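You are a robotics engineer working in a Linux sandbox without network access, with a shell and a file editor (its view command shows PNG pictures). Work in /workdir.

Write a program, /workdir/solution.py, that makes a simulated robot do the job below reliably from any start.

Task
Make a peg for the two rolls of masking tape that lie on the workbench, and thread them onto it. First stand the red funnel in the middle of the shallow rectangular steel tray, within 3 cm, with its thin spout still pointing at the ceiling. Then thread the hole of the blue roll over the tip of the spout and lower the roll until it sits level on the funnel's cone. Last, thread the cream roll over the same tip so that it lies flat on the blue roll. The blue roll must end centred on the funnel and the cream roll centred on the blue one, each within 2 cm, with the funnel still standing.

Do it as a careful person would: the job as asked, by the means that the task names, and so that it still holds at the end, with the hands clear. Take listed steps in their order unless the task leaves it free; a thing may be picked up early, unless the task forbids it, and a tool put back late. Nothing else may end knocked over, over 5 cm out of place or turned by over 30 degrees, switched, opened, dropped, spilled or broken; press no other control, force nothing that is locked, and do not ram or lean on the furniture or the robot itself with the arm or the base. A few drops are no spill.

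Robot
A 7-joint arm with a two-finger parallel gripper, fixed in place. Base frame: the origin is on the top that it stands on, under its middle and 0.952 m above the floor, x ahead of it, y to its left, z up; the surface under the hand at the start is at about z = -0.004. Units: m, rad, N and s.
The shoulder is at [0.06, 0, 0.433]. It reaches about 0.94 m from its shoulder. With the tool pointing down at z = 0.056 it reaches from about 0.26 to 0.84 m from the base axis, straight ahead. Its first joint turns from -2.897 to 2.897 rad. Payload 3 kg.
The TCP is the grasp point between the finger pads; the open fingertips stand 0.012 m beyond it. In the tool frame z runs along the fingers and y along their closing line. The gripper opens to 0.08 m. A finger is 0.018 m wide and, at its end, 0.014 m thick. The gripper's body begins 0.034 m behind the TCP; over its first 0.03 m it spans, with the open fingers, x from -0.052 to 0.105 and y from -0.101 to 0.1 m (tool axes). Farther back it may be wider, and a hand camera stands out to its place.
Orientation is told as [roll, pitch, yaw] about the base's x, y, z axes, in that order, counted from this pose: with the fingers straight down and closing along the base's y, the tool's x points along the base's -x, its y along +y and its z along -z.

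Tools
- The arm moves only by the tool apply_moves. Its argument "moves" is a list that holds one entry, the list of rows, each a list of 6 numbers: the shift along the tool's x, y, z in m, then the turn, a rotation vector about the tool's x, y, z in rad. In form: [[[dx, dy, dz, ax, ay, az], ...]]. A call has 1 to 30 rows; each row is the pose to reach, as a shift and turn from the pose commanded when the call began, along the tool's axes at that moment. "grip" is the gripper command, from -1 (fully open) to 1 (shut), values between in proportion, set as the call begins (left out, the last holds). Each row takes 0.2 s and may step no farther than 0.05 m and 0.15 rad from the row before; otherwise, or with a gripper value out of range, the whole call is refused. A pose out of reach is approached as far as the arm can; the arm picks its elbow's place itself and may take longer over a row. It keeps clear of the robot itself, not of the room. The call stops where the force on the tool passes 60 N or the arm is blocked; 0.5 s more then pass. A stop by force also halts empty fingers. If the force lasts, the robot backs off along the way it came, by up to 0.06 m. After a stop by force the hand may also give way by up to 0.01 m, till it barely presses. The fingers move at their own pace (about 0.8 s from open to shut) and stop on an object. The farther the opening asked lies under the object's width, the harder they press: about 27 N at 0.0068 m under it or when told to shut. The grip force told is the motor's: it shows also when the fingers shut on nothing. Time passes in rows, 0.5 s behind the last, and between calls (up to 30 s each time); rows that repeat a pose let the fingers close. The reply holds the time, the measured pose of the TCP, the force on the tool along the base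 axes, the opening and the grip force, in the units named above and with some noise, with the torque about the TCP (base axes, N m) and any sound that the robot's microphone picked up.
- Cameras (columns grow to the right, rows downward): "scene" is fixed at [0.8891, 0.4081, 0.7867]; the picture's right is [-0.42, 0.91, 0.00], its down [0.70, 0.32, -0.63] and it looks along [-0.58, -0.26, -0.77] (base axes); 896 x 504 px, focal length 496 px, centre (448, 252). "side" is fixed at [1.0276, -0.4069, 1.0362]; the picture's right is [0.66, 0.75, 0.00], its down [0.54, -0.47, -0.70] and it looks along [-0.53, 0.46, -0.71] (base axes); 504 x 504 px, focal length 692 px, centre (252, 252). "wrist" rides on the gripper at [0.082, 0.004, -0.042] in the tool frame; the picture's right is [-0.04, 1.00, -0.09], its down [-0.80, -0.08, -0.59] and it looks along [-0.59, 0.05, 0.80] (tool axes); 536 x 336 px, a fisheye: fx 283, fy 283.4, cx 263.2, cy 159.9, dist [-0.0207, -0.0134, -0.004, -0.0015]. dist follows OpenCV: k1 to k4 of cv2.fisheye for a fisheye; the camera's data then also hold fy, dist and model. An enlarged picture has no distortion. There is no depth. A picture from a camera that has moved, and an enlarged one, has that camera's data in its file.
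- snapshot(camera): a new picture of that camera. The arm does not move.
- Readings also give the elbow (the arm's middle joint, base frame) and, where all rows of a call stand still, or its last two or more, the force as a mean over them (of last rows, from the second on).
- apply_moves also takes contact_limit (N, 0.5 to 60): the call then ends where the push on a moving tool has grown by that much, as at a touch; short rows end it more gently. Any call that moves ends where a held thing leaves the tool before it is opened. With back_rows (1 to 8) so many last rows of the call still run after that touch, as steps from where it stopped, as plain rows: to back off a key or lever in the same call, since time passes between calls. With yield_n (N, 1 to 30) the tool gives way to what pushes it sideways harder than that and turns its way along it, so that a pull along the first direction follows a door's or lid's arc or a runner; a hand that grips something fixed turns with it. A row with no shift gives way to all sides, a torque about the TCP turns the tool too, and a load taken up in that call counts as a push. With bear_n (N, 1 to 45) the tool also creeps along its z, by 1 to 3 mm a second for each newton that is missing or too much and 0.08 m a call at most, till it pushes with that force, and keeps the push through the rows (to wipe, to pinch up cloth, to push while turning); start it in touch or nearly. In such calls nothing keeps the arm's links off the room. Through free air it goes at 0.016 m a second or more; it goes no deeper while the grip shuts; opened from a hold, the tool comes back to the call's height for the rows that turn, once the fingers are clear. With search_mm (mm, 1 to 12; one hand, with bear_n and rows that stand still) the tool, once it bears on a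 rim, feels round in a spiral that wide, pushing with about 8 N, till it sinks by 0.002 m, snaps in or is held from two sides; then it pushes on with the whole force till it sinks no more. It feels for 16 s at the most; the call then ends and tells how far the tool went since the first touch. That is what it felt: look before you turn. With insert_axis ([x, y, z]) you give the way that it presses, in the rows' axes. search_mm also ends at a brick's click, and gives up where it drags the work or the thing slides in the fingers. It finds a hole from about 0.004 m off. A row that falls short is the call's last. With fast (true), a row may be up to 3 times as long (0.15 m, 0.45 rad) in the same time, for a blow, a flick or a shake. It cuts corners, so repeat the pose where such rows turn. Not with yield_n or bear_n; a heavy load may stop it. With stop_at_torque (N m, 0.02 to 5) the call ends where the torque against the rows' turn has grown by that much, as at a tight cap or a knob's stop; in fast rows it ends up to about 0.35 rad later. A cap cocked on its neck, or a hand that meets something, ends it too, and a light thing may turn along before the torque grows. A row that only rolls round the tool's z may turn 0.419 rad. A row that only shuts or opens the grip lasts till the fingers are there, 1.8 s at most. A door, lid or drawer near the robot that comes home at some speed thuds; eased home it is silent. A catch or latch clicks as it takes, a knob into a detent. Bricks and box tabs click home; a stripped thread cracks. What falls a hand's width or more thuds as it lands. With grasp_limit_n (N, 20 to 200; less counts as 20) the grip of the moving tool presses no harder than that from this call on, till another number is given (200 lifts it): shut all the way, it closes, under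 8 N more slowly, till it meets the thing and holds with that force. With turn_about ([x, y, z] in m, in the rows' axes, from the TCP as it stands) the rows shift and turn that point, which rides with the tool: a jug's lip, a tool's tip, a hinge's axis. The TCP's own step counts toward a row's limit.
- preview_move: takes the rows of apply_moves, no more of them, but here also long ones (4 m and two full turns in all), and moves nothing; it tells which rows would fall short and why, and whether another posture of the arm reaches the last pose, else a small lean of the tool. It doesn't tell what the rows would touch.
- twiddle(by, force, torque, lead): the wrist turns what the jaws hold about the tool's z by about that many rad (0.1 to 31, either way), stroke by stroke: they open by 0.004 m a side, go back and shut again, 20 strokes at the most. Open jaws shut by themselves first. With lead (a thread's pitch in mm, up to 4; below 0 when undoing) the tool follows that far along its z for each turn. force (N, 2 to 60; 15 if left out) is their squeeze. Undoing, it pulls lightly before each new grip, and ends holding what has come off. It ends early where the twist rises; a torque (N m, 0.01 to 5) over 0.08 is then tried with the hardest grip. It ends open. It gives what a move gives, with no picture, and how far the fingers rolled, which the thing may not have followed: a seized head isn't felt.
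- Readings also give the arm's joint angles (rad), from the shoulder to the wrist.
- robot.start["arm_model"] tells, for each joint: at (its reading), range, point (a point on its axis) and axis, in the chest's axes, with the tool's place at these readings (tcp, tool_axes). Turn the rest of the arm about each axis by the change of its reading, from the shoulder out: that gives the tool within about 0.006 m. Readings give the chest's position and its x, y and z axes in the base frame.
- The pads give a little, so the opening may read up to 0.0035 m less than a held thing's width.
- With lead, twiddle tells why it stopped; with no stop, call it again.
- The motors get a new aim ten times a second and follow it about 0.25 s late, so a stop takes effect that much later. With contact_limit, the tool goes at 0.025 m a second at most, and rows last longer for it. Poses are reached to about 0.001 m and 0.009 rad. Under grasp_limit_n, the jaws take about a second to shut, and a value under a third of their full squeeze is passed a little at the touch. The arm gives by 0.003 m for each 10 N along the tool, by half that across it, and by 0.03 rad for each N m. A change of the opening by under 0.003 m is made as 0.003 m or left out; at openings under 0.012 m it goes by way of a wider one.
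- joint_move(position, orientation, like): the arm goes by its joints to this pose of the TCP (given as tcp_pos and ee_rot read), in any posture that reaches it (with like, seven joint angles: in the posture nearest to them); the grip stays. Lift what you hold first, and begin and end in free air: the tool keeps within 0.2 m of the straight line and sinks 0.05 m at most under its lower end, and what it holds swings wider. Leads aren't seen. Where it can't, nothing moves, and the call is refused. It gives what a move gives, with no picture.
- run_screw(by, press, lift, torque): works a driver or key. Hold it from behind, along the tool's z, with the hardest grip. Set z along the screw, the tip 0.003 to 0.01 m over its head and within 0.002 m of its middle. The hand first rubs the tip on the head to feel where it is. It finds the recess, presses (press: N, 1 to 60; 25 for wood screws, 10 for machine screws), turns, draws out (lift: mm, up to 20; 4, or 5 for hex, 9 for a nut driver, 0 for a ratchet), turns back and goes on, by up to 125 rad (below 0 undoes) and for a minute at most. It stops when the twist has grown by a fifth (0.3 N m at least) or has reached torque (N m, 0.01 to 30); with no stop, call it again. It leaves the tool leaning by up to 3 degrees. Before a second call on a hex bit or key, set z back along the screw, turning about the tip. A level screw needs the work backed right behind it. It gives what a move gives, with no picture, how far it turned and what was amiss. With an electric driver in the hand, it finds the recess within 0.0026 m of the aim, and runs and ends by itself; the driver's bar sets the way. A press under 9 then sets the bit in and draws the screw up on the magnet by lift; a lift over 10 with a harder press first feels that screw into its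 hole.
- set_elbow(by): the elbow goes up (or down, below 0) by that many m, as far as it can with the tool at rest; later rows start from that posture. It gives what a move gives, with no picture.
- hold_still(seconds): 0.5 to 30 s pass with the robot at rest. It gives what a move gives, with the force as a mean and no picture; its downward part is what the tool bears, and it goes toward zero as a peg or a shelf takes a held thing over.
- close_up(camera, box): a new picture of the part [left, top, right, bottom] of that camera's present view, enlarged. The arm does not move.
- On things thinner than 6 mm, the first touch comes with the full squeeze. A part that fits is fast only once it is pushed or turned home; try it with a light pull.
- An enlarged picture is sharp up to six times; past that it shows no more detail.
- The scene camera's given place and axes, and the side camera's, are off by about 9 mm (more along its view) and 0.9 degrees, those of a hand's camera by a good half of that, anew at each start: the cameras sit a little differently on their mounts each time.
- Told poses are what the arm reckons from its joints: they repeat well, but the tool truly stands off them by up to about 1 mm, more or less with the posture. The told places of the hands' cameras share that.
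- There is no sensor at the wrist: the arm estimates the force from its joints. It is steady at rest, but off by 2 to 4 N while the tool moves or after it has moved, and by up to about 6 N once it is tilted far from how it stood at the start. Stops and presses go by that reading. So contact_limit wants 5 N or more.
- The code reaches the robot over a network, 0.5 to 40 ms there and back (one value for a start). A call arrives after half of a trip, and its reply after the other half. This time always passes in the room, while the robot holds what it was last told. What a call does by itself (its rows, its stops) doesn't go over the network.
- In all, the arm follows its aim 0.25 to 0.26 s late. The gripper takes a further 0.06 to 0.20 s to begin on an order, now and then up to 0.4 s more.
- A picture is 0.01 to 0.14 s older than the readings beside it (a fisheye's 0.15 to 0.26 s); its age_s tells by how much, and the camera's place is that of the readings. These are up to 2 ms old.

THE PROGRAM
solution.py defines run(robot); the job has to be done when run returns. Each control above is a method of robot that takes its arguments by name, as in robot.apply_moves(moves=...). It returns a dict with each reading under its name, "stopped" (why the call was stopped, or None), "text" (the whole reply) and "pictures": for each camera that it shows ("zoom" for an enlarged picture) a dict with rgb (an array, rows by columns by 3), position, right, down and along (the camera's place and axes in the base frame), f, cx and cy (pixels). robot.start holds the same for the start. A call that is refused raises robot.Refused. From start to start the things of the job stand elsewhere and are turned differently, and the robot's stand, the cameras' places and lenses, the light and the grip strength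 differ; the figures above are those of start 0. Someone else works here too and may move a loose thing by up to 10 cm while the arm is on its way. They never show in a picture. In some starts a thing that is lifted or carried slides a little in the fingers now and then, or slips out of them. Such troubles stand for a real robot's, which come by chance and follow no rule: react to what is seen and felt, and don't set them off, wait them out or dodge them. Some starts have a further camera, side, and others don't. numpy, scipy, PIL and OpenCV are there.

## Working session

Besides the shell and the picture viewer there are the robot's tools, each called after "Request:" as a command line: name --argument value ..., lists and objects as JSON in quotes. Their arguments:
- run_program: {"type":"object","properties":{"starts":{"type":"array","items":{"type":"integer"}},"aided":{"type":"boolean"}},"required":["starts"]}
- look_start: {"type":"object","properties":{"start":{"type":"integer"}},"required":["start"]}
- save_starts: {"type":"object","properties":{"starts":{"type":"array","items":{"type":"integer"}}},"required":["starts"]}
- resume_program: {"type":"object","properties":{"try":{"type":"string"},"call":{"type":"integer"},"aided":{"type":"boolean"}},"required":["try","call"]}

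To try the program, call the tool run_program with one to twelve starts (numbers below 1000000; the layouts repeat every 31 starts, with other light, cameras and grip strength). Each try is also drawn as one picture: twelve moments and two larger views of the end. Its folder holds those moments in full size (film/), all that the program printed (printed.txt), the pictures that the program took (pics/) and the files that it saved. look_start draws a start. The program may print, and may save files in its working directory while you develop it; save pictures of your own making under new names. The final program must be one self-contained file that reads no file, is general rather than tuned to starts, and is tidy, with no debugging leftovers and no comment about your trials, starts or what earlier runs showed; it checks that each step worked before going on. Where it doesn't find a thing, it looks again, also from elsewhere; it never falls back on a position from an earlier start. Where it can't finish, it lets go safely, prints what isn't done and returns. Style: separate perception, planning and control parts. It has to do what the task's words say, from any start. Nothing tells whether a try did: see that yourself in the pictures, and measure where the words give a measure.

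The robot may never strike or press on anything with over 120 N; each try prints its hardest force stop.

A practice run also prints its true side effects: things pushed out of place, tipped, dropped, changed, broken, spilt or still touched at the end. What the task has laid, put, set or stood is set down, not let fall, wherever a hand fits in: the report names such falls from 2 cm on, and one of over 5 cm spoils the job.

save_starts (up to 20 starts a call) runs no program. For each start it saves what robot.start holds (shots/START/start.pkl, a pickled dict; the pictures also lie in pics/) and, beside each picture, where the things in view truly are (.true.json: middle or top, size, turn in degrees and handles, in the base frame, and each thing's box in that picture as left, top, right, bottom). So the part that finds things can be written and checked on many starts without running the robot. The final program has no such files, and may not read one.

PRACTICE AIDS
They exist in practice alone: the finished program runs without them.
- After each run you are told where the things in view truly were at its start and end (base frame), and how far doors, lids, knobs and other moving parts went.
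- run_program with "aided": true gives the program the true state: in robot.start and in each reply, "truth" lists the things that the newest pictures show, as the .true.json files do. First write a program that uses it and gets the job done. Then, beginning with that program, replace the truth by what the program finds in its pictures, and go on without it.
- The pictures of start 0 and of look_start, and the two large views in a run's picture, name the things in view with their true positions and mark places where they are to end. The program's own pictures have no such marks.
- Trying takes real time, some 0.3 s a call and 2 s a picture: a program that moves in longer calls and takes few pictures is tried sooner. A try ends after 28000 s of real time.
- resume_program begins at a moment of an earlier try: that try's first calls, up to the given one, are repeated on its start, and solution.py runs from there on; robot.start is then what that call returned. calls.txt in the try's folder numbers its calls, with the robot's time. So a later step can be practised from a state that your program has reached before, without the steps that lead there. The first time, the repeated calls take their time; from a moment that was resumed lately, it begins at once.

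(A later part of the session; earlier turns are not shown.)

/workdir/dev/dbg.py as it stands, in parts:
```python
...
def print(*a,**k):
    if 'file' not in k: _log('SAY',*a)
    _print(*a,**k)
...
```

```bash
cd /workdir; python3 dev/ends.py 035; cat dev/ends.py; ls shots
```

```text
import sys,glob,cv2,numpy as np
T=[]
for d in sorted(glob.glob(f'/workdir/runs/{sys.argv[1]}_*')):
    im=cv2.imread(sorted(glob.glob(d+'/pics/*_wrist.png'))[-1])
    c=cv2.resize(im[60:220,170:360],None,fx=2,fy=2,interpolation=cv2.INTER_CUBIC); cv2.putText(c,d.split('start')[1],(5,25),0,0.8,(0,255,255),2); T.append(c)
while len(T)%4: T.append(0*T[0])
cv2.imwrite('/tmp/ends.png',np.vstack([np.hstack(T[i:i+4]) for i in range(0,len(T),4)]))
0
1
10
11
12
13
14
15
16
17
18
19
2
3
31
32
33
34
35
36
37
38
39
4
40
41
42
43
44
45
46
47
48
49
5
50
6
7
8
9
```

View /tmp/ends.png

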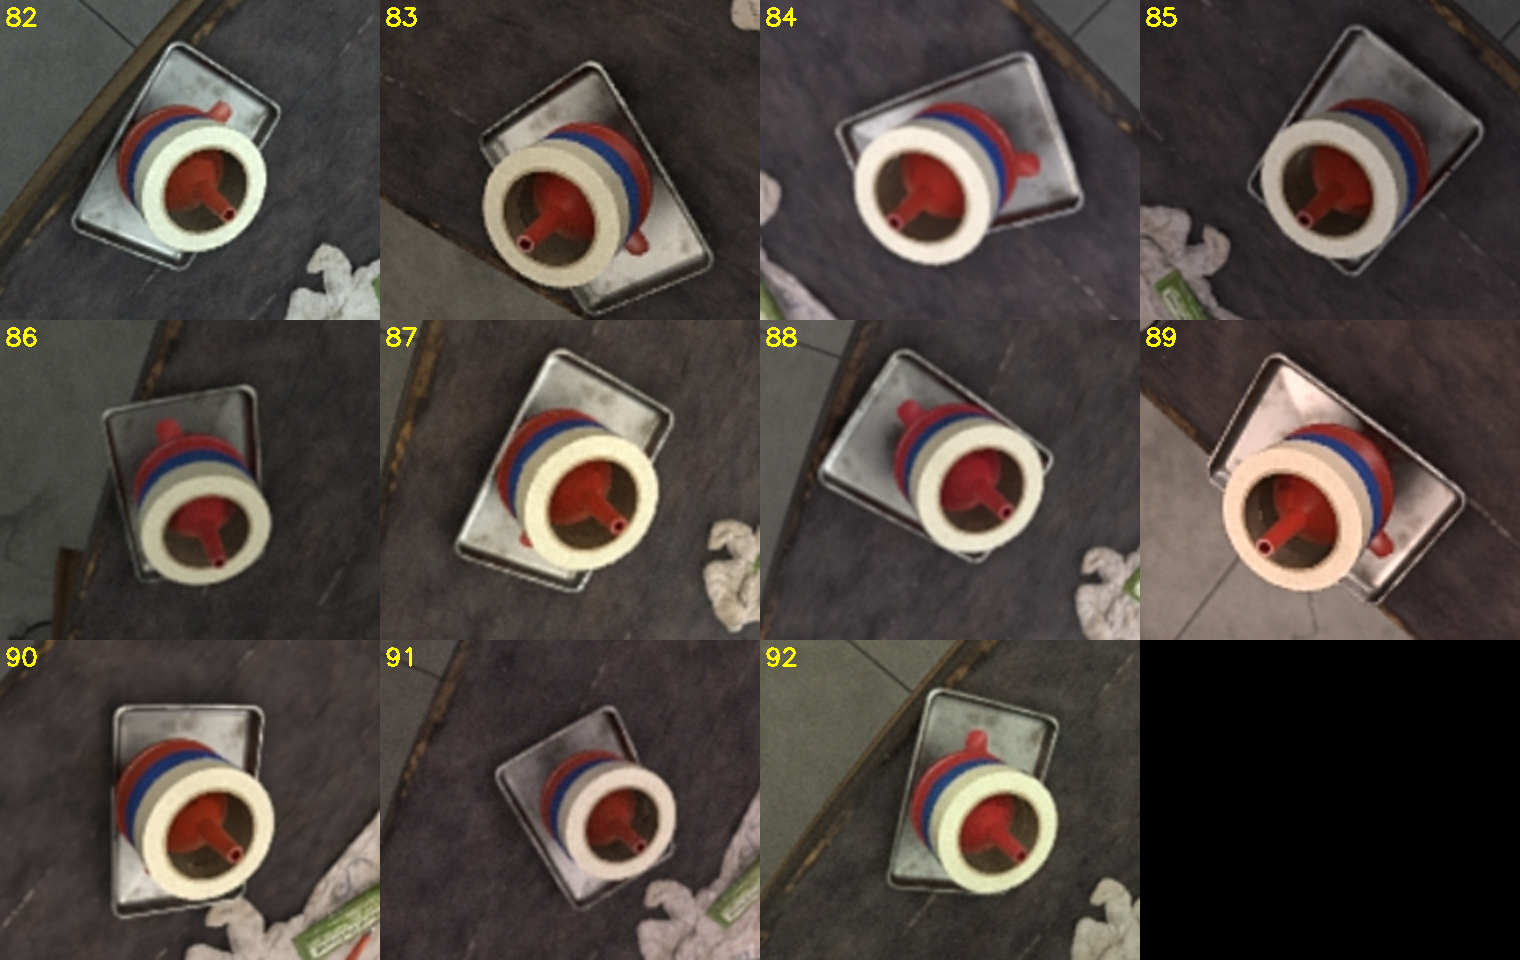

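Request:
run_program --starts '[134,135,136,137,138,139,140,141,142,143]'

```text
start 134: the program ran to its end; ended at 344 s after 269 calls; force stops 0; side effects: none; picture: runs/036_start134/film.png
truly, at the start (base frame, m): funnel middle [0.303, 0.138, 0.062], turned 121.0 degrees; drip tray top [0.367, 0.355, 0.0], turned 141.0 degrees; masking tape middle [0.699, 0.489, 0.009], turned -179.0 degrees; masking tape middle [0.561, 0.618, 0.009], turned -67.0 degrees; steel drip tray middle [0.367, 0.355, 0.005], turned 141.0 degrees; lid middle [0.788, 0.301, 0.241], turned -119.0 degrees; motor oil bottle middle [0.788, 0.301, 0.122], turned -119.0 degrees
truly, at the end (base frame, m): funnel middle [0.377, 0.358, 0.066], turned 125.0 degrees; drip tray top [0.368, 0.356, 0.0], turned 141.0 degrees; masking tape middle [0.383, 0.349, 0.049], turned 137.0 degrees; masking tape middle [0.383, 0.35, 0.076], turned -3.0 degrees; lid middle [0.788, 0.301, 0.241], turned -119.0 degrees; motor oil bottle middle [0.788, 0.301, 0.122], turned -119.0 degrees; steel drip tray middle [0.368, 0.356, 0.005], turned 141.0 degrees; yellow spout middle [0.658, 0.095, 0.002], turned -176.0 degrees
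truly, parts that move: bench scale tare button slides from 0 (shut) to 2 (open) mm: -0 at the start, -0 to -0 on the way, -0 at the end
blue: stopped in row 4: the held thing left the tool; the commanded pose is now the measured one
blue: stopped in row 4: the held thing left the tool; the commanded pose is now the measured one
Done: both rolls are on the funnel.

start 135: the program ran to its end; ended at 235 s after 194 calls; force stops 0; side effects: none; picture: runs/036_start135/film.png
truly, at the start (base frame, m): funnel middle [0.469, 0.602, 0.055], turned 12.0 degrees; drip tray top [0.343, 0.296, 0.0], turned -122.0 degrees; masking tape middle [0.129, 0.287, 0.008], turned -55.0 degrees; masking tape middle [0.212, 0.141, 0.008], turned -161.0 degrees; steel drip tray middle [0.343, 0.296, 0.005], turned -122.0 degrees; lid middle [0.694, 0.64, 0.146], turned 96.0 degrees
truly, at the end (base frame, m): funnel middle [0.349, 0.293, 0.059], turned 45.0 degrees; drip tray top [0.343, 0.296, 0.0], turned -122.0 degrees; masking tape middle [0.343, 0.287, 0.042], turned -46.0 degrees; masking tape middle [0.345, 0.286, 0.066], turned -133.0 degrees; steel drip tray middle [0.343, 0.296, 0.005], turned -122.0 degrees; jointing paste tube middle [0.057, 0.529, 0.009], turned 30.0 degrees
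truly, parts that move: oil can trigger turns from 0 (shut) to 12 (open) degrees: -0 at the start, -0 to -0 on the way, -0 at the end; pump outlet turns from 0 (shut) to 4 (open) degrees: -0 at the start, -0 to -0 on the way, -0 at the end
Done: both rolls are on the funnel.

start 136: the program ran to its end; ended at 243 s after 192 calls; force stops 0; side effects: none; picture: runs/036_start136/film.png
truly, at the start (base frame, m): funnel middle [0.287, 0.773, 0.055], turned 77.0 degrees; drip tray top [0.339, 0.558, -0.005], turned 59.0 degrees; masking tape middle [0.255, 0.38, 0.004], turned -8.0 degrees; masking tape middle [0.282, 0.169, 0.004], turned -83.0 degrees; lid middle [0.1, 0.77, 0.248], turned 138.0 degrees; jointing paste tube middle [-0.078, 0.496, 0.005], turned 67.0 degrees; yellow spout middle [-0.093, 0.382, -0.003], turned 50.0 degrees; steel drip tray middle [0.339, 0.558, 0.001], turned 59.0 degrees; yellow oil can middle [-0.164, 0.403, 0.022], turned -166.0 degrees
truly, at the end (base frame, m): funnel middle [0.351, 0.57, 0.059], turned 73.0 degrees; drip tray top [0.34, 0.558, -0.005], turned 59.0 degrees; masking tape middle [0.347, 0.56, 0.043], turned -8.0 degrees; masking tape middle [0.345, 0.558, 0.068], turned -85.0 degrees; steel drip tray middle [0.34, 0.558, 0.001], turned 59.0 degrees
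Done: both rolls are on the funnel.

start 137: the program ran to its end; ended at 250 s after 196 calls; force stops 0; side effects: none; picture: runs/036_start137/film.png
truly, at the start (base frame, m): funnel middle [0.595, 0.486, 0.066], turned 69.0 degrees; drip tray top [0.524, 0.111, 0.004], turned 136.0 degrees; masking tape middle [0.273, 0.043, 0.013], turned -151.0 degrees; masking tape middle [0.283, -0.209, 0.013], turned 65.0 degrees; jointing paste tube middle [0.258, 0.452, 0.014], turned 31.0 degrees; yellow oil can middle [0.127, 0.429, 0.032], turned 152.0 degrees; yellow spout middle [0.174, 0.367, 0.005], turned 13.0 degrees; oil can trigger middle [0.108, 0.496, 0.055], turned to -0.0 degrees (shut 0.0, open 12.0); black pump head middle [0.12, 0.461, 0.027], turned 152.0 degrees; red screwdriver middle [0.2, 0.474, 0.006], turned -132.0 degrees; oily rag middle [0.184, 0.493, 0.002], its own corners [[0.202, 0.294, 0.0], [0.429, 0.526, 0.0], [0.063, 0.676, 0.0], [-0.02, 0.387, 0.0]], 100% lying open; metal bottle cap middle [0.076, 0.326, 0.008], turned 49.0 degrees; pump outlet middle [0.097, 0.528, 0.035], turned to -0.0 degrees (shut 0.0, open 4.0); cotton bud middle [0.038, 0.445, 0.003], turned -28.0 degrees
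truly, at the end (base frame, m): funnel middle [0.509, 0.115, 0.071], turned 123.0 degrees; drip tray top [0.524, 0.111, 0.004], turned 136.0 degrees; masking tape middle [0.515, 0.107, 0.052], turned -147.0 degrees; masking tape middle [0.516, 0.106, 0.079], turned 62.0 degrees; steel drip tray middle [0.524, 0.111, 0.009], turned 136.0 degrees
truly, parts that move: oil can trigger turns from 0 (shut) to 12 (open) degrees: -0 at the start, -0 to -0 on the way, -0 at the end; pump outlet turns from 0 (shut) to 4 (open) degrees: -0 at the start, -0 to -0 on the way, -0 at the end; bench scale tare button slides from 0 (shut) to 2 (open) mm: -0 at the start, -0 to -0 on the way, -0 at the end
Done: both rolls are on the funnel.

start 138: the program ran to its end; ended at 248 s after 199 calls; force stops 0; side effects: none; picture: runs/036_start138/film.png
truly, at the start (base frame, m): funnel middle [0.234, 0.158, 0.055], turned 146.0 degrees; drip tray top [0.372, 0.311, -0.001], turned 58.0 degrees; masking tape middle [0.543, 0.407, 0.007], turned -139.0 degrees; masking tape middle [0.46, 0.529, 0.007], turned -71.0 degrees; jointing paste tube middle [0.517, 0.062, 0.008], turned -152.0 degrees; yellow oil can middle [0.635, 0.077, 0.024], turned -25.0 degrees; yellow spout middle [0.596, 0.135, 0.001], turned -169.0 degrees; red screwdriver middle [0.568, 0.04, 0.001], turned 37.0 degrees; oil can trigger middle [0.65, 0.016, 0.045], turned to -0.0 degrees (shut 0.0, open 12.0); black pump head middle [0.64, 0.048, 0.02], turned -25.0 degrees; steel drip tray middle [0.372, 0.311, 0.004], turned 58.0 degrees; oily rag middle [0.581, 0.022, -0.003], its own corners [[0.574, 0.201, -0.004], [0.361, 0.003, -0.004], [0.681, -0.147, -0.004], [0.768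, 0.109, -0.004]], 100% lying open; pump outlet middle [0.658, -0.013, 0.027], turned to -0.0 degrees (shut 0.0, open 4.0); metal bottle cap middle [0.685, 0.167, 0.003], turned -134.0 degrees; measuring beaker middle [0.257, -0.013, 0.021], turned -111.0 degrees; crumpled tissue middle [0.487, -0.096, 0.003], its own corners [[0.487, -0.058, -0.003], [0.465, -0.086, -0.003], [0.473, -0.141, -0.004], [0.513, -0.08, -0.003]], 91% lying open
truly, at the end (base frame, m): funnel middle [0.374, 0.33, 0.059], turned 66.0 degrees; drip tray top [0.372, 0.311, -0.001], turned 58.0 degrees; masking tape middle [0.37, 0.321, 0.042], turned -145.0 degrees; masking tape middle [0.37, 0.32, 0.066], turned -56.0 degrees; yellow spout middle [0.596, 0.135, 0.001], turned -169.0 degrees; yellow oil can middle [0.635, 0.077, 0.024], turned -25.0 degrees; jointing paste tube middle [0.517, 0.062, 0.008], turned -152.0 degrees; steel drip tray middle [0.372, 0.311, 0.004], turned 58.0 degrees; metal bottle cap middle [0.685, 0.167, 0.003], turned -134.0 degrees; oil can trigger middle [0.65, 0.016, 0.045], turned to -0.0 degrees (shut 0.0, open 12.0); black pump head middle [0.64, 0.048, 0.02], turned -25.0 degrees
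truly, parts that move: oil can trigger turns from 0 (shut) to 12 (open) degrees: -0 at the start, -0 to -0 on the way, -0 at the end; pump outlet turns from 0 (shut) to 4 (open) degrees: -0 at the start, -0 to -0 on the way, -0 at the end
Done: both rolls are on the funnel.

start 139: the program ran to its end; ended at 327 s after 259 calls; force stops 0; side effects: none; picture: runs/036_start139/film.png
truly, at the start (base frame, m): funnel middle [0.425, -0.757, 0.062], turned 33.0 degrees; drip tray top [0.203, -0.568, 0.001], turned -172.0 degrees; masking tape middle [0.031, -0.222, 0.01], turned 124.0 degrees; masking tape middle [-0.161, -0.298, 0.01], turned -144.0 degrees; steel drip tray middle [0.203, -0.568, 0.006], turned -172.0 degrees
truly, at the end (base frame, m): funnel middle [0.214, -0.576, 0.066], turned -2.0 degrees; drip tray top [0.203, -0.568, 0.001], turned -172.0 degrees; masking tape middle [0.204, -0.575, 0.048], turned 118.0 degrees; masking tape middle [0.203, -0.574, 0.074], turned -145.0 degrees; steel drip tray middle [0.203, -0.568, 0.006], turned -172.0 degrees
truly, parts that move: bench scale tare button slides from 0 (shut) to 2 (open) mm: -0 at the start, -0 to -0 on the way, -0 at the end
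funnel: it is no longer where it was
Done: both rolls are on the funnel.

start 140: the program ran to its end; ended at 247 s after 197 calls; force stops 0; side effects: none; picture: runs/036_start140/film.png
truly, at the start (base frame, m): funnel middle [0.807, 0.083, 0.051], turned 103.0 degrees; drip tray top [0.556, 0.014, -0.004], turned 14.0 degrees; masking tape middle [0.31, 0.135, 0.004], turned -157.0 degrees; masking tape middle [0.27, -0.025, 0.004], turned -24.0 degrees; steel drip tray middle [0.556, 0.014, 0.001], turned 14.0 degrees
truly, at the end (base frame, m): funnel middle [0.552, 0.012, 0.055], turned 176.0 degrees; drip tray top [0.556, 0.014, -0.004], turned 14.0 degrees; masking tape middle [0.561, 0.011, 0.038], turned -154.0 degrees; masking tape middle [0.561, 0.01, 0.062], turned -26.0 degrees; steel drip tray middle [0.556, 0.014, 0.001], turned 14.0 degrees
truly, parts that move: vice jaw slides from 0 (shut) to 75 (open) mm: 0 at the start, 0 to 0 on the way, 0 at the end; vice screw bar turns from 0 (shut) to 200 (open) degrees: 0 at the start, 0 to 0 on the way, 0 at the end; oil can trigger turns from 0 (shut) to 12 (open) degrees: -0 at the start, -0 to -0 on the way, -0 at the end; pump rod slides from 0 (shut) to 3 (open) mm: -0 at the start, -0 to -0 on the way, -0 at the end; pump outlet turns from 0 (shut) to 4 (open) degrees: -0 at the start, -0 to -0 on the way, -0 at the end
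Done: both rolls are on the funnel.

start 141: the program ran to its end; ended at 245 s after 195 calls; force stops 0; side effects: none; picture: runs/036_start141/film.png
truly, at the start (base frame, m): funnel middle [0.368, -0.69, 0.059], turned -17.0 degrees; drip tray top [0.134, -0.533, 0.0], turned -43.0 degrees; masking tape middle [0.013, -0.328, 0.009], turned 139.0 degrees; masking tape middle [-0.082, -0.196, 0.009], turned 20.0 degrees; steel drip tray middle [0.134, -0.533, 0.005], turned -43.0 degrees
truly, at the end (base frame, m): funnel middle [0.141, -0.541, 0.063], turned -38.0 degrees; drip tray top [0.134, -0.533, 0.0], turned -43.0 degrees; masking tape middle [0.133, -0.535, 0.045], turned 143.0 degrees; masking tape middle [0.131, -0.534, 0.07], turned -11.0 degrees; steel drip tray middle [0.134, -0.533, 0.005], turned -43.0 degrees
truly, parts that move: bench scale tare button slides from 0 (shut) to 2 (open) mm: -0 at the start, -0 to -0 on the way, -0 at the end
Done: both rolls are on the funnel.

start 142: the program ran to its end; ended at 345 s after 261 calls; force stops 0; side effects: none; picture: runs/036_start142/film.png
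truly, at the start (base frame, m): funnel middle [0.617, 0.393, 0.059], turned 140.0 degrees; drip tray top [0.55, 0.138, -0.004], turned -156.0 degrees; masking tape middle [0.317, 0.169, 0.005], turned -134.0 degrees; masking tape middle [0.257, -0.213, 0.005], turned -40.0 degrees; lid middle [0.294, -0.017, 0.146], turned -29.0 degrees; steel drip tray middle [0.55, 0.138, 0.001], turned -156.0 degrees; penetrating oil can middle [0.294, -0.017, 0.073], turned -29.0 degrees
truly, at the end (base frame, m): funnel middle [0.538, 0.137, 0.063], turned -169.0 degrees; drip tray top [0.55, 0.138, -0.004], turned -156.0 degrees; masking tape middle [0.548, 0.139, 0.044], turned -139.0 degrees; masking tape middle [0.549, 0.14, 0.071], turned -17.0 degrees; lid middle [0.294, -0.017, 0.146], turned -29.0 degrees; steel drip tray middle [0.55, 0.138, 0.001], turned -156.0 degrees
truly, parts that move: oil can trigger turns from 0 (shut) to 12 (open) degrees: -0 at the start, -0 to -0 on the way, -0 at the end; bench scale tare button slides from 0 (shut) to 2 (open) mm: -0 at the start, -0 to -0 on the way, -0 at the end
cream: stopped in row 4: the held thing left the tool; the commanded pose is now the measured one
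cream: stopped in row 5: the held thing left the tool; the commanded pose is now the measured one
Done: both rolls are on the funnel.

start 143: the program ran to its end; ended at 282 s after 226 calls; force stops 0; side effects: none; picture: runs/036_start143/film.png
truly, at the start (base frame, m): funnel middle [0.859, 0.126, 0.06], turned 138.0 degrees; drip tray top [0.601, 0.042, -0.003], turned 103.0 degrees; masking tape middle [0.229, 0.149, 0.006], turned -42.0 degrees; masking tape middle [0.34, -0.033, 0.006], turned 38.0 degrees; lid middle [0.724, 0.285, 0.231], turned 80.0 degrees; steel drip tray middle [0.601, 0.042, 0.002], turned 103.0 degrees; deionised water bottle middle [0.724, 0.285, 0.115], turned 80.0 degrees
truly, at the end (base frame, m): funnel middle [0.601, 0.05, 0.064], turned 112.0 degrees; drip tray top [0.601, 0.042, -0.003], turned 103.0 degrees; masking tape middle [0.605, 0.04, 0.045], turned -68.0 degrees; masking tape middle [0.605, 0.04, 0.072], turned 36.0 degrees; steel drip tray middle [0.601, 0.042, 0.002], turned 103.0 degrees
truly, parts that move: vice jaw slides from 0 (shut) to 86 (open) mm: 0 at the start, 0 to 0 on the way, 0 at the end
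funnel: it is no longer where it was
Done: both rolls are on the funnel.
```

```bash
cd /workdir && cat dev/src/40_control.py dev/src/50_job.py | head -c 29500
```

```text
# ======================================================================================
# Control
# ======================================================================================

class Setback(Exception):
    """A step did not go as planned."""


class DeadEnd(Setback):
    """No way was found to do a step."""


class Arm:
    ROW_TIME, MOST_ROWS = 0.2, 28
    TURN_SPEED = 0.5

    def __init__(self, robot):
        self.robot, self.reading, self.trail = robot, robot.start, []

    pose = property(lambda self: tool_pose(self.reading))
    joints = property(lambda self: np.array(self.reading["joint angles"]))
    opening = property(lambda self: self.reading["grip_width"])

    def _call(self, control, **arguments):
        try:
            return getattr(self.robot, control)(**arguments)
        except self.robot.Refused as refusal:
            raise Setback(str(refusal)) from refusal

    def _moves(self, poses):
        relative = np.linalg.inv(self.pose) @ np.array(poses)
        rotvecs = turn_between(np.eye(3), relative[:, :3, :3])
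        return [np.hstack([relative[:, :3, 3], rotvecs]).tolist()]

    def _steps(self, poses, speed):
        """Poses one row apart along the straight lines through the given ones."""
        poses = [self.pose, *poses]
        gaps = np.array([pose_gap(*pair) for pair in zip(poses, poses[1:])])
        times = np.r_[0, np.cumsum((gaps / (speed, self.TURN_SPEED)).max(axis=1) + 1e-9)]
        ticks = np.linspace(0, times[-1], int(times[-1] / self.ROW_TIME) + 2)[1:]
        places = np.minimum(np.interp(ticks, times, np.arange(len(poses))), len(poses) - 1 - 1e-9)
        return [between(poses[int(at)], poses[int(at) + 1], at % 1) for at in places]

    def can_follow(self, poses):
        reply = self._call("preview_move", moves=self._moves(poses))
        return "would fall short" not in reply["text"]

    def follow(self, poses, speed=0.2):
        """Go through tool poses and come to rest at the last."""
        steps = self._steps(poses, speed)
        for first in range(0, len(steps), self.MOST_ROWS):
            part = steps[first:first + self.MOST_ROWS]
            self.reading = self._call("apply_moves", moves=self._moves(part + part[-1:] * 2))
            distance, angle = pose_gap(self.pose, part[-1])
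            reached = np.argmin([sum(pose_gap(self.pose, step)) for step in part])
            self.trail += part[:reached + 1]
            if self.reading["stopped"] or distance > 0.008 or angle > 0.04:
                raise Setback(self.reading["stopped"] or "the arm fell short")

    def feel_toward(self, pose, speed, near):
        """Go slowly to a pose, or till something is touched. Gives the distance that is left.

        The force is only an estimate, so a touch that is not near the pose is tried once more.
        """
        for limit in (5, 9):
            steps = self._steps([pose], max(speed, pose_gap(self.pose, pose)[0] / 5))
            self.reading = self._call("apply_moves", moves=self._moves(steps), contact_limit=limit)
            left = pose_gap(self.pose, pose)[0]
            if left < near:
                break
        return left

    def jump(self, pose, joints):
        """Go by the joints from one high pose to another."""
        angles = Rotation.from_matrix(pose[:3, :3] @ TOOL_DOWN).as_euler("xyz")
        self.reading = self._call("joint_move", position=pose[:3, 3].tolist(),
                                  orientation=angles.tolist(), like=joints.tolist())
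        if self.reading["stopped"]:
            raise Setback(self.reading["stopped"])
        self.follow([pose])

    def set_opening(self, opening, aside=0.0):
        """Open or shut the fingers, while the tool may give way along their closing line."""
        grip = float(np.clip(1 - 2 * opening / FULL_OPENING, -1, 1))
        rows = [[0.0, float(aside), 0.0, 0.0, 0.0, 0.0]] * (4 if aside else 1)
        self.reading = self._call("apply_moves", moves=[rows], grip=grip)

    def _picture(self, camera):
        return self._call("snapshot", camera=camera)["pictures"][camera]

    def hand_view(self, mount):
        """A picture is older than its told place, so it is taken once the hand is at rest."""
        for _ in range(4):
            before = self.pose
            self.reading = self._call("hold_still", seconds=0.5)
            if np.less(pose_gap(before, self.pose), (0.0006, 0.002)).all():
                break
        return View(self._picture("wrist"), self.pose, self.opening, mount)

    def room_views(self):
        cameras = [name for name in self.robot.start["pictures"] if name != "wrist"]
        return [View(self._picture(camera)) for camera in cameras]


# ======================================================================================
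# Control: looking about
# ======================================================================================

class Scout:
    """Takes the hand's camera round and keeps the world up to date."""

    STEEP = ((0.1, 0.48), (-0.1, 0.55))         # lookouts: how far aside and how high the camera is
    SLANTING = ((0.24, 0.45), (-0.24, 0.45))

    def __init__(self, arm, world, planner):
        self.arm, self.world, self.planner = arm, world, planner

    def rise(self):
        if self.arm.pose[2, 3] > TRAVEL_HEIGHT - 0.04:
            return
        way, joints = self.planner.way_up(self.arm.pose, self.arm.joints, 0.12)
        try:
            self.arm.follow(way)
        except Setback:
            if self.arm.reading["stopped"]:
                raise
            self.arm.jump(way[-1], joints)      # a joint has come to its end

    def survey(self):
        """Find the things, and map what else stands about."""
        stations = []
        for places in (self._sightings(NAMES, 1), self._all_round()):
            stations += [station for place in places
                         for station in self._look_at(place, self.STEEP, parallax=True)]
            if self.world.calibrate(stations):
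                return
        raise Setback("the things are not to be seen")

    def map_anew(self):
        """Forget what else stands about, and map it again."""
        self.world.clutter = Clutter(self.world.bench)
        for place in self.world.first_places.values():
            for station in self._look_at(place, self.STEEP, parallax=True):
                self.world.map_bench(station)

    def inspect(self, place):
        """Look at a place, and update all things that were near it."""
        views = [station[0] for station in self._look_at(place, self.SLANTING)]
        for name in ("cream", "blue", "funnel", "tray"):
            thing = self.world.things.get(name)
            if thing and np.linalg.norm((thing.position - place)[:2]) < 0.2:
                self.world.find_anyhow(name, views)

    def search(self, name):
        """Look for a thing where it was, where the room's cameras suggest, and all round."""
        last = [self.world.things[name].position] if name in self.world.things else []
        for place in itertools.chain(last, self._sightings([name], 3), self._all_round()):
            stations = self._look_at(place, self.STEEP, parallax=not last)
            found = self.world.find_anyhow(name, [station[0] for station in stations])
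            for station in stations if not last else ():
                self.world.map_bench(station)
            if found:
                return

    def _sightings(self, names, count):
        self.rise()
        plan_views = [PlanView(view, self.world.bench) for view in self.arm.room_views()]
        for name in names:
            for guess in spot_in_all(name, plan_views, 0.09)[:count]:
                yield guess.position

    def _all_round(self):
        headings = sorted(np.arange(-3, 4) * 0.65, key=lambda to: abs(to - self.arm.joints[0]))
        for heading, radius in itertools.product(headings, (0.35, 0.72)):
            yield SHOULDER * (1, 1, 0) + radius * level(heading)

    def _look_at(self, place, lookouts, parallax=False):
        """Views of a place from the lookouts, each as a list of views a little apart."""
        self.rise()
        if self.arm.opening < FULL_OPENING - 0.005:
            self.arm.set_opening(FULL_OPENING)
        stations = []
        lookouts = [self.planner.lookout(place * (1, 1, 0), *lookout) for lookout in lookouts]
        for pose, joints in sorted(filter(None, lookouts),
                                   key=lambda lookout: np.abs(lookout[1] - self.arm.joints).max()):
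            try:
                self.arm.jump(pose, joints)
                station = [self.arm.hand_view(self.world.mount)]
                for direction in station[0].axes.T[:2] if parallax else ():
                    self.arm.follow([shifted(pose, 0.035 * direction)])
                    station.append(self.arm.hand_view(self.world.mount))
                stations.append(station)
            except Setback as setback:
                print(f"a lookout was left out: {setback}")
        return stations


# ======================================================================================
# Control: handling
# ======================================================================================

class Handler:
    """Picks things up, carries them and sets them down, with a look at every stage."""

    def __init__(self, arm, world, planner, scout):
        self.arm, self.world, self.planner, self.scout = arm, world, planner, scout
        self.held, self.grip, self.taken_at = None, None, None
        self.fallen = set()     # things that left the fingers before they were set down

    def put_in_place(self, name):
        thing, things = self.world.things[name], self.world.things
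        if name == "blue" and is_threaded(thing, things["funnel"]):
            return self._press_level(thing)
        if is_loaded_in_tray(thing, self.world):
            return self._recentre(thing)
        plan = self.planner.transfer(thing, placing_grips(thing), goals_of(name, things))
        if plan is None or plate_gap(thing.position) < 0.02:
            return self.put_aside(name)
        self._pick_up(thing, plan.grip, plan.joints, lift_shifts(thing, things["funnel"]))
        for _ in range(3):
            self._carry(goals_of(name, things))
            target = self._aim()
            if np.linalg.norm((target - self.arm.pose)[:2, 3]) < 0.02:
                return self._set_down(target)
        raise Setback("it cannot be brought over its place")

    def put_aside(self, name):
        """Stand a thing on a bare place of the bench."""
        thing = self.world.things[name]
        for place in itertools.islice(free_places(name, self.world), 4):
            plan = self.planner.transfer(thing, fetching_grips(thing), level_goals(place))
            if plan is not None:
                shifts = lift_shifts(thing, self.world.things["funnel"])
                self._pick_up(thing, plan.grip, plan.joints, shifts)
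                self._carry(level_goals(place))
                target = levelled(self._look_at_load()[0], place) @ self.grip
                return self._land(target)
        raise DeadEnd("there is no clear way to take it")

    def let_go(self):
        """After a setback, put back what is in the fingers, by the way that it came."""
        if self.held is None:
            return
        way_back = [pose for pose in self.arm.trail[::-1] if (pose - self.taken_at)[2, 3] > 0.025]
        try:
            self._check_hold()
            self.arm.follow([self.arm.pose] + way_back, speed=0.1)
            landing = shifted(self.taken_at, -0.002 * UP)
        except Setback:
            landing = shifted(self.arm.pose, (self.taken_at - self.arm.pose)[2, 3] * UP)
        if self._holds():
            self.planner.failed_grips.append(self.taken_at)
            self.arm.feel_toward(landing, speed=0.015, near=0.02)
        else:
            self.fallen.add(self.held)
        self._release()

    def _press_level(self, roll):
        """Press down the high side of a roll that leans on the cone."""
        touch, joints = self._best_grip(roll, levelling_touches(roll))
        seen, pose = self._approach(roll, touch, joints, 0.0)
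        seat = goals_of(roll.name, self.world.things)[0, :3, 3]
        seated = levelled(seen, seat - 0.001 * UP) @ touch
        self.arm.feel_toward(shifted(pose, 0.004 * UP), speed=0.025, near=0.004)
        self.arm.feel_toward(pose_of(seated[:3, 3], pose[:3, :3]), speed=0.005, near=0.002)
        self.arm.follow([shifted(self.arm.pose, 0.03 * UP)], speed=0.04)
        self.fallen.discard(roll.name)

    def _recentre(self, funnel):
        """Move the funnel to the middle of the tray, together with the rolls on it."""
        self._pick_up(funnel, *self._best_grip(funnel, placing_grips(funnel)), [0.01 * UP])
        shift = (self.world.things["tray"].position - funnel.centre) * (1, 1, 0)
        self.arm.follow([shifted(self.arm.pose, shift)], speed=0.03)
        self._land(shifted(self.taken_at, shift))
        for roll in self.world.covering(funnel):
            self.world.note(roll.at(shifted(roll.pose, shift)))

    def _best_grip(self, thing, grips):
        grips, joints, _ = self.planner.best_grips(thing, grips)
        if not len(grips):
            raise DeadEnd("there is no clear way to it")
        return grips[0], joints[0]

    def _approach(self, thing, grip, joints, opening):
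        """Bring the fingers over a grip. Gives the thing as last seen, and the pose of the grip."""
        pose = thing.pose @ grip
        over = 0.055 * approach_direction(thing, pose)
        self.planner.failed_grips.append(pose)
        way, joints = self.planner.way_up(shifted(pose, over), joints, 0.07)
        self.scout.rise()
        self.arm.jump(way[-1], joints)
        self.arm.follow(way[:1])
        seen = self._look_again(thing)
        self.arm.set_opening(opening)
        self.arm.follow([shifted(pose, seen.position - thing.position + over)], speed=0.08)
        seen = self._look_again(thing)
        return seen, shifted(pose, seen.position - thing.position)

    def _pick_up(self, thing, grip, joints, shifts):
        seen, pose = self._approach(thing, grip, joints, opening_for(thing, grip))
        above = self.arm.pose
        if self.arm.feel_toward(pose, speed=0.025, near=0.002) > 0.005:
            self.arm.follow([above], speed=0.05)
            raise Setback("the fingers did not get down to it")
        self.planner.failed_grips.pop()
        self.held, self.taken_at, self.arm.trail = thing.name, self.arm.pose, []
        self.grip = closed_grip(thing, np.linalg.inv(seen.pose) @ self.taken_at)
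        self.arm.set_opening(0.0)
        self._check_hold()
        self.arm.follow([shifted(self.taken_at, shift) for shift in shifts], speed=0.06)

    def _look_again(self, thing):
        seen = self.world.confirm(thing.name, [self.arm.hand_view(self.world.mount)])
        if seen is None or np.linalg.norm(seen.position - thing.position) > 0.015:
            raise Setback("it is no longer where it was")
        return seen

    def _holds(self):
        return abs(self.arm.opening - self.world.things[self.held].grip_width) < 0.009

    def _check_hold(self):
        if not self._holds():
            raise Setback("it is not in the fingers")

    def _look_at_load(self):
        """See how the held thing sits in the fingers now."""
        view = self.arm.hand_view(self.world.mount)
        self._check_hold()
        thing = self.world.follow_held(self.held, self.grip, view)
        if thing is None:
            raise Setback("it cannot be made out in the fingers")
        self.grip = np.linalg.inv(thing.pose) @ view.tool
        return thing, view

    def _carry(self, goals):
        earlier = self.grip
        thing, view = self._look_at_load()
        if pose_gap(earlier, self.grip)[0] > 0.03:
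            raise Setback("it has slid nearly out of the fingers")
        plan = self.planner.carry_on(thing, view.tool, self.arm.joints, goals)
        if plan is None or not self.arm.can_follow([*plan.path, plan.end]):
            raise Setback("there is no clear way to carry it")
        self.arm.follow(plan.path, speed=0.12)

    def _aim(self):
        """Look at the load and at what lies under it. Gives the tool's pose for setting it down."""
        thing, view = self._look_at_load()
        if not self.world.confirm(BASES[thing.name], [view]):
            raise Setback(f"the {BASES[thing.name]} is not where it was")
        place = goals_of(thing.name, self.world.things)[0, :3, 3]
        target = levelled(thing, place + thing.position - thing.centre) @ self.grip
        return dipped(target, place, thing.hole) if thing.name == "blue" else target

    def _set_down(self, target):
        height = self.arm.pose[2, 3] - target[2, 3]
        self.arm.follow([shifted(target, max(height, 0.035) * UP)], speed=0.06)
        if self.arm.feel_toward(shifted(target, 0.035 * UP), speed=0.025, near=0.004) > 0.004:
            raise Setback("it met something on its way down")
        self._land(self._aim())

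    def _land(self, target):
        """Set the load down at a tool pose that lies just under the present one."""
        if np.linalg.norm((target - self.arm.pose)[:2, 3]) > 0.025:
            raise Setback("it is not over its place")
        self.arm.follow([shifted(target, 0.01 * UP)], speed=0.03)
        if self.arm.feel_toward(shifted(target, -0.002 * UP), speed=0.005, near=0.008) > 0.009:
            raise Setback("it does not go down to its place")
        self._check_hold()
        self.fallen.discard(self.held)
        self._release()

    def _release(self):
        thing = self.world.things[self.held].at(self.arm.pose @ np.linalg.inv(self.grip))
        self.world.things[self.held] = thing
        if isinstance(thing, Funnel):
            self.arm.set_opening(thing.grip_width + 0.03)
        else:       # the finger in the hole keeps its place
            outward = np.sign(self.grip[:3, 3] @ self.grip[:3, 1])
            self.arm.set_opening(thing.grip_width + 0.009, 0.005 * outward)
        self.held = None
        away = -0.055 * self.arm.pose[:3, 2] if is_under_plate(thing) else 0.03 * UP
        self.arm.follow([shifted(self.arm.pose, away)], speed=0.04)


# ======================================================================================
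# The job
# ======================================================================================

class Job:
    MOST_TURNS, MOST_DEAD_ENDS = 14, 2
    WORDS = {"funnel": "standing the funnel in the middle of the tray",
             "blue": "seating the blue roll on the funnel",
             "cream": "laying the cream roll on the blue one"}

    def __init__(self, robot):
        self.arm, self.world = Arm(robot), World()
        camera = np.linalg.inv(self.arm.pose) @ View(robot.start["pictures"]["wrist"]).told
        self.planner = Planner(self.world, np.array(robot.start["arm_model"]["range"]), camera)
        self.scout = Scout(self.arm, self.world, self.planner)
        self.handler = Handler(self.arm, self.world, self.planner, self.scout)
        self.dead_ends = 0

    def work(self):
        self.scout.survey()
        for _ in range(self.MOST_TURNS):
            for name in ("cream", "blue", "funnel", "tray"):
                if name in self.world.lost:
                    self.scout.search(name)
            undone = self.undone()
            if not undone or self.world.lost & {undone[0], BASES[undone[0]]}:
                return
            self._take_turn(undone[0])

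    def undone(self):
        """The steps from the first one on that the latest looks do not show to be done."""
        def done(name):
            return (not self.world.lost & {name, BASES[name]} and name not in self.handler.fallen
                    and is_in_place(name, self.world.things))
        return list(itertools.dropwhile(done, STEPS))

    def _take_turn(self, step):
        """Do a step or clear the way for it, then look at what has come of that."""
        name = next(iter(in_the_way(step, self.world)), step)
        try:
            if name == step:
                self.handler.put_in_place(name)
            else:
                self.handler.put_aside(name)
        except Setback as setback:
            print(f"{name}: {setback}")
            self.handler.let_go()
            if isinstance(setback, DeadEnd):
                self.dead_ends += 1
                if self.dead_ends > self.MOST_DEAD_ENDS:
                    raise
                self.scout.map_anew()
        thing, tray = self.world.things[name], self.world.things["tray"]
        self.scout.inspect(thing.position)
        if off_centre(thing, tray) > 0.19:
            self.scout.inspect(tray.position)


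def run(robot):
    job = Job(robot)
    try:
        job.work()
    except Setback as setback:
        print(f"Stopped: {setback}")
    if job.world.lost:
        print("Not found:", ", ".join(sorted(job.world.lost)))
    undone = [job.WORDS[name] for name in job.undone()]
    print("Not done: " + "; ".join(undone) if undone else "Done: both rolls are on the funnel.")
```

```bash
cd /workdir; python3 dev/ends.py 036; python3 - <<'E'
import numpy as np
# start: funnel xy, turn, tray xy, blue xyz, cream xyz (true end values from the run replies)
R={155:(.503,.071,-73,.498,.073,.499,.081,.048,.501,.081,.075),156:(.548,.202,-139,.557,.207,.555,.208,.047,.555,.207,.072),
157:(.413,-.312,-90,.417,-.307,.414,-.302,.038,.414,-.305,.062),158:(.696,.157,41,.698,.158,.688,.15,.046,.687,.149,.073),
160:(.589,-.069,103,.584,-.064,.591,-.079,.048,.591,-.078,.074),161:(.467,.457,-164,.466,.452,.477,.46,.044,.477,.457,.07),
162:(.031,-.515,-136,.041,-.511,.038,-.509,.036,.036,-.508,.06),163:(.49,.169,178,.485,.18,.5,.169,.04,.502,.172,.064),
164:(.281,-.565,-162,.286,-.555,.291,-.562,.049,.289,-.558,.076),82:(.491,.372,-140,.497,.378,.499,.379,.044,.499,.377,.07),
83:(.606,.237,21,.606,.238,.595,.234,.052,.595,.232,.078),84:(.419,-.321,9,.41,-.316,.408,-.322,.052,.408,-.321,.078),
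85:(.354,-.329,-145,.355,-.318,.363,-.323,.044,.361,-.319,.07),86:(.735,.183,-98,.739,.192,.737,.194,.043,.738,.194,.069),
87:(.528,.183,43,.518,.184,.521,.176,.044,.522,.176,.07),88:(.202,.507,-21,.202,.517,.192,.511,.044,.193,.511,.07),
89:(.589,-.128,-13,.575,-.119,.579,-.126,.045,.577,-.125,.071),90:(.406,-.392,-20,.408,-.381,.397,-.389,.052,.399,-.389,.078),
91:(.484,.276,88,.487,.277,.483,.266,.047,.481,.264,.071),92:(.52,.34,-107,.518,.343,.523,.35,.044,.522,.35,.071),
134:(.377,.358,125,.368,.356,.383,.349,.049,.383,.35,.076),135:(.349,.293,45,.343,.296,.343,.287,.042,.345,.286,.066),
136:(.351,.57,73,.34,.558,.347,.56,.043,.345,.558,.068),137:(.509,.115,123,.524,.111,.515,.107,.052,.516,.106,.079),
138:(.374,.33,66,.372,.311,.37,.321,.042,.37,.32,.066),139:(.214,-.576,-2,.203,-.568,.204,-.575,.048,.203,-.574,.074),
140:(.552,.012,176,.556,.014,.561,.011,.038,.561,.01,.062),141:(.141,-.541,-38,.134,-.533,.133,-.535,.045,.131,-.534,.07),
142:(.538,.137,-169,.55,.138,.548,.139,.044,.549,.14,.071),143:(.601,.05,112,.601,.042,.605,.04,.045,.605,.04,.072)}
A=np.array(list(R.values())); f=A[:,:2]; a=np.radians(A[:,2]); ax=f-0.0105*np.c_[np.cos(a),np.sin(a)]
n=lambda v:1000*np.linalg.norm(v,axis=1)
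print(len(A),'max mm: funnel middle-tray %.0f, axis-tray %.0f, blue-funnel middle %.0f, blue-axis %.0f, cream-blue %.0f; rise %.0f..%.0f'%(n(f-A[:,3:5]).max(),n(ax-A[:,3:5]).max(),n(A[:,5:7]-f).max(),n(A[:,5:7]-ax).max(),n(A[:,8:10]-A[:,5:7]).max(),1000*(A[:,10]-A[:,7]).min(),1000*(A[:,10]-A[:,7]).max()))
E
cmp solution.py runs/036_start143/solution.py && cmp solution.py runs/034_start155/solution.py && echo same; grep -n -i "trial\|start [0-9]\|run [0-9]\|layout\|truth\|todo\|earlier run" solution.py; grep -n "print(" solution.py; grep -c "left the tool" runs/03[456]_*/printed.txt | grep -v ":0"
```

```text
30 max mm: funnel middle-tray 19, axis-tray 19, blue-funnel middle 11, blue-axis 2, cream-blue 4; rise 24..27
same
1759:                print(f"a lookout was left out: {setback}")
1995:            print(f"{name}: {setback}")
2013:        print(f"Stopped: {setback}")
2015:        print("Not found:", ", ".join(sorted(job.world.lost)))
2017:    print("Not done: " + "; ".join(undone) if undone else "Done: both rolls are on the funnel.")
runs/034_start161/printed.txt:4
runs/036_start134/printed.txt:2
runs/036_start142/printed.txt:2
```

View /tmp/ends.png

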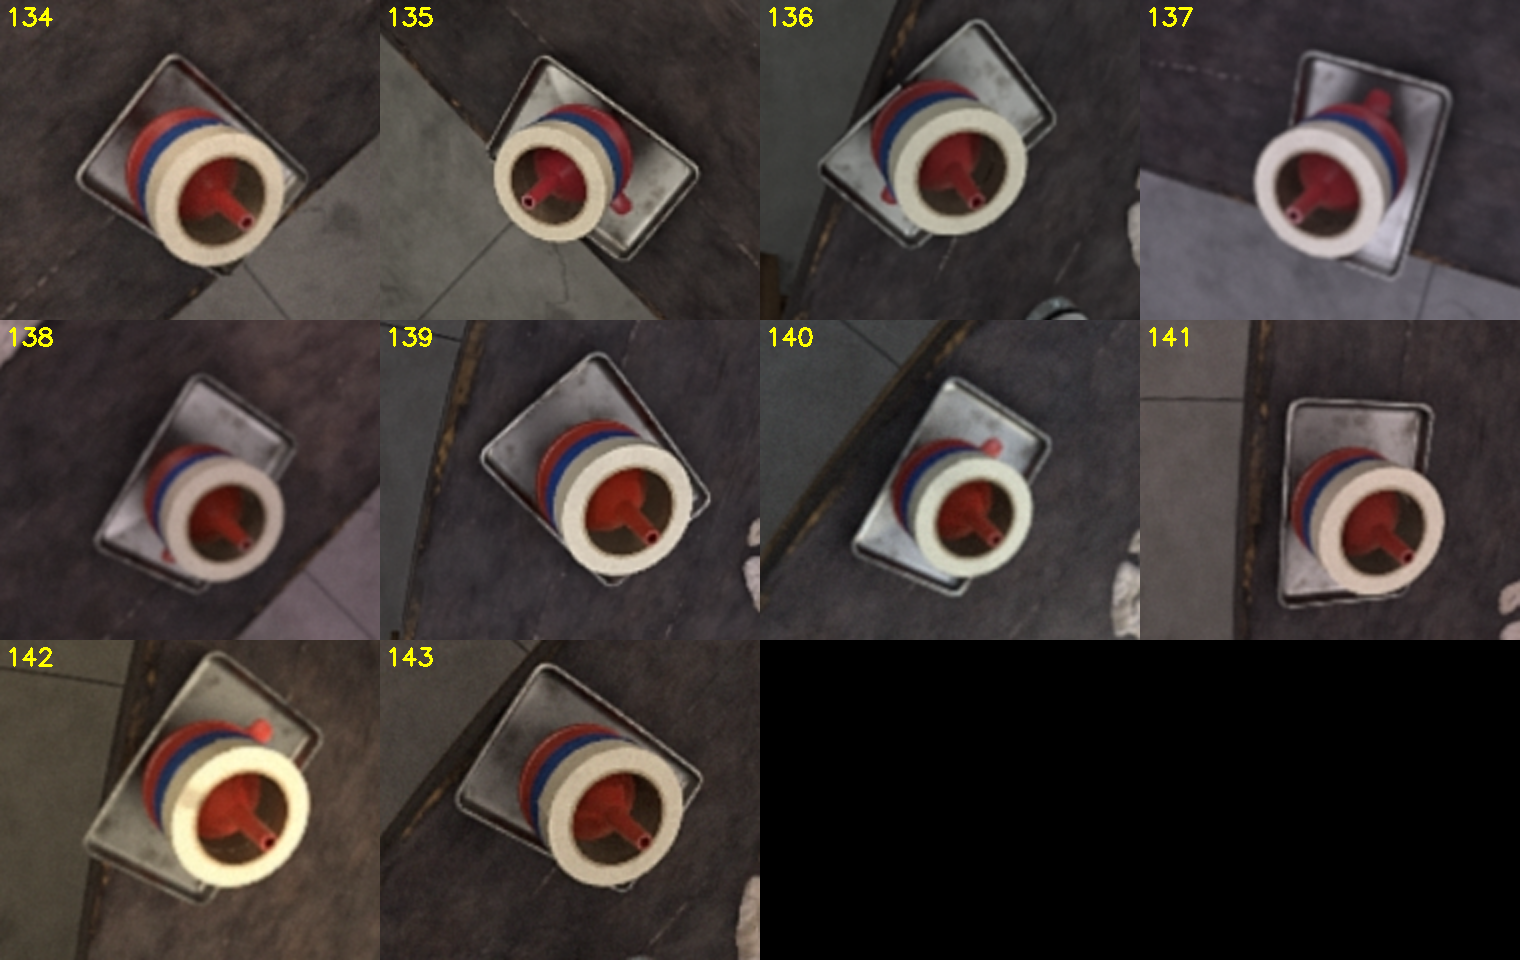

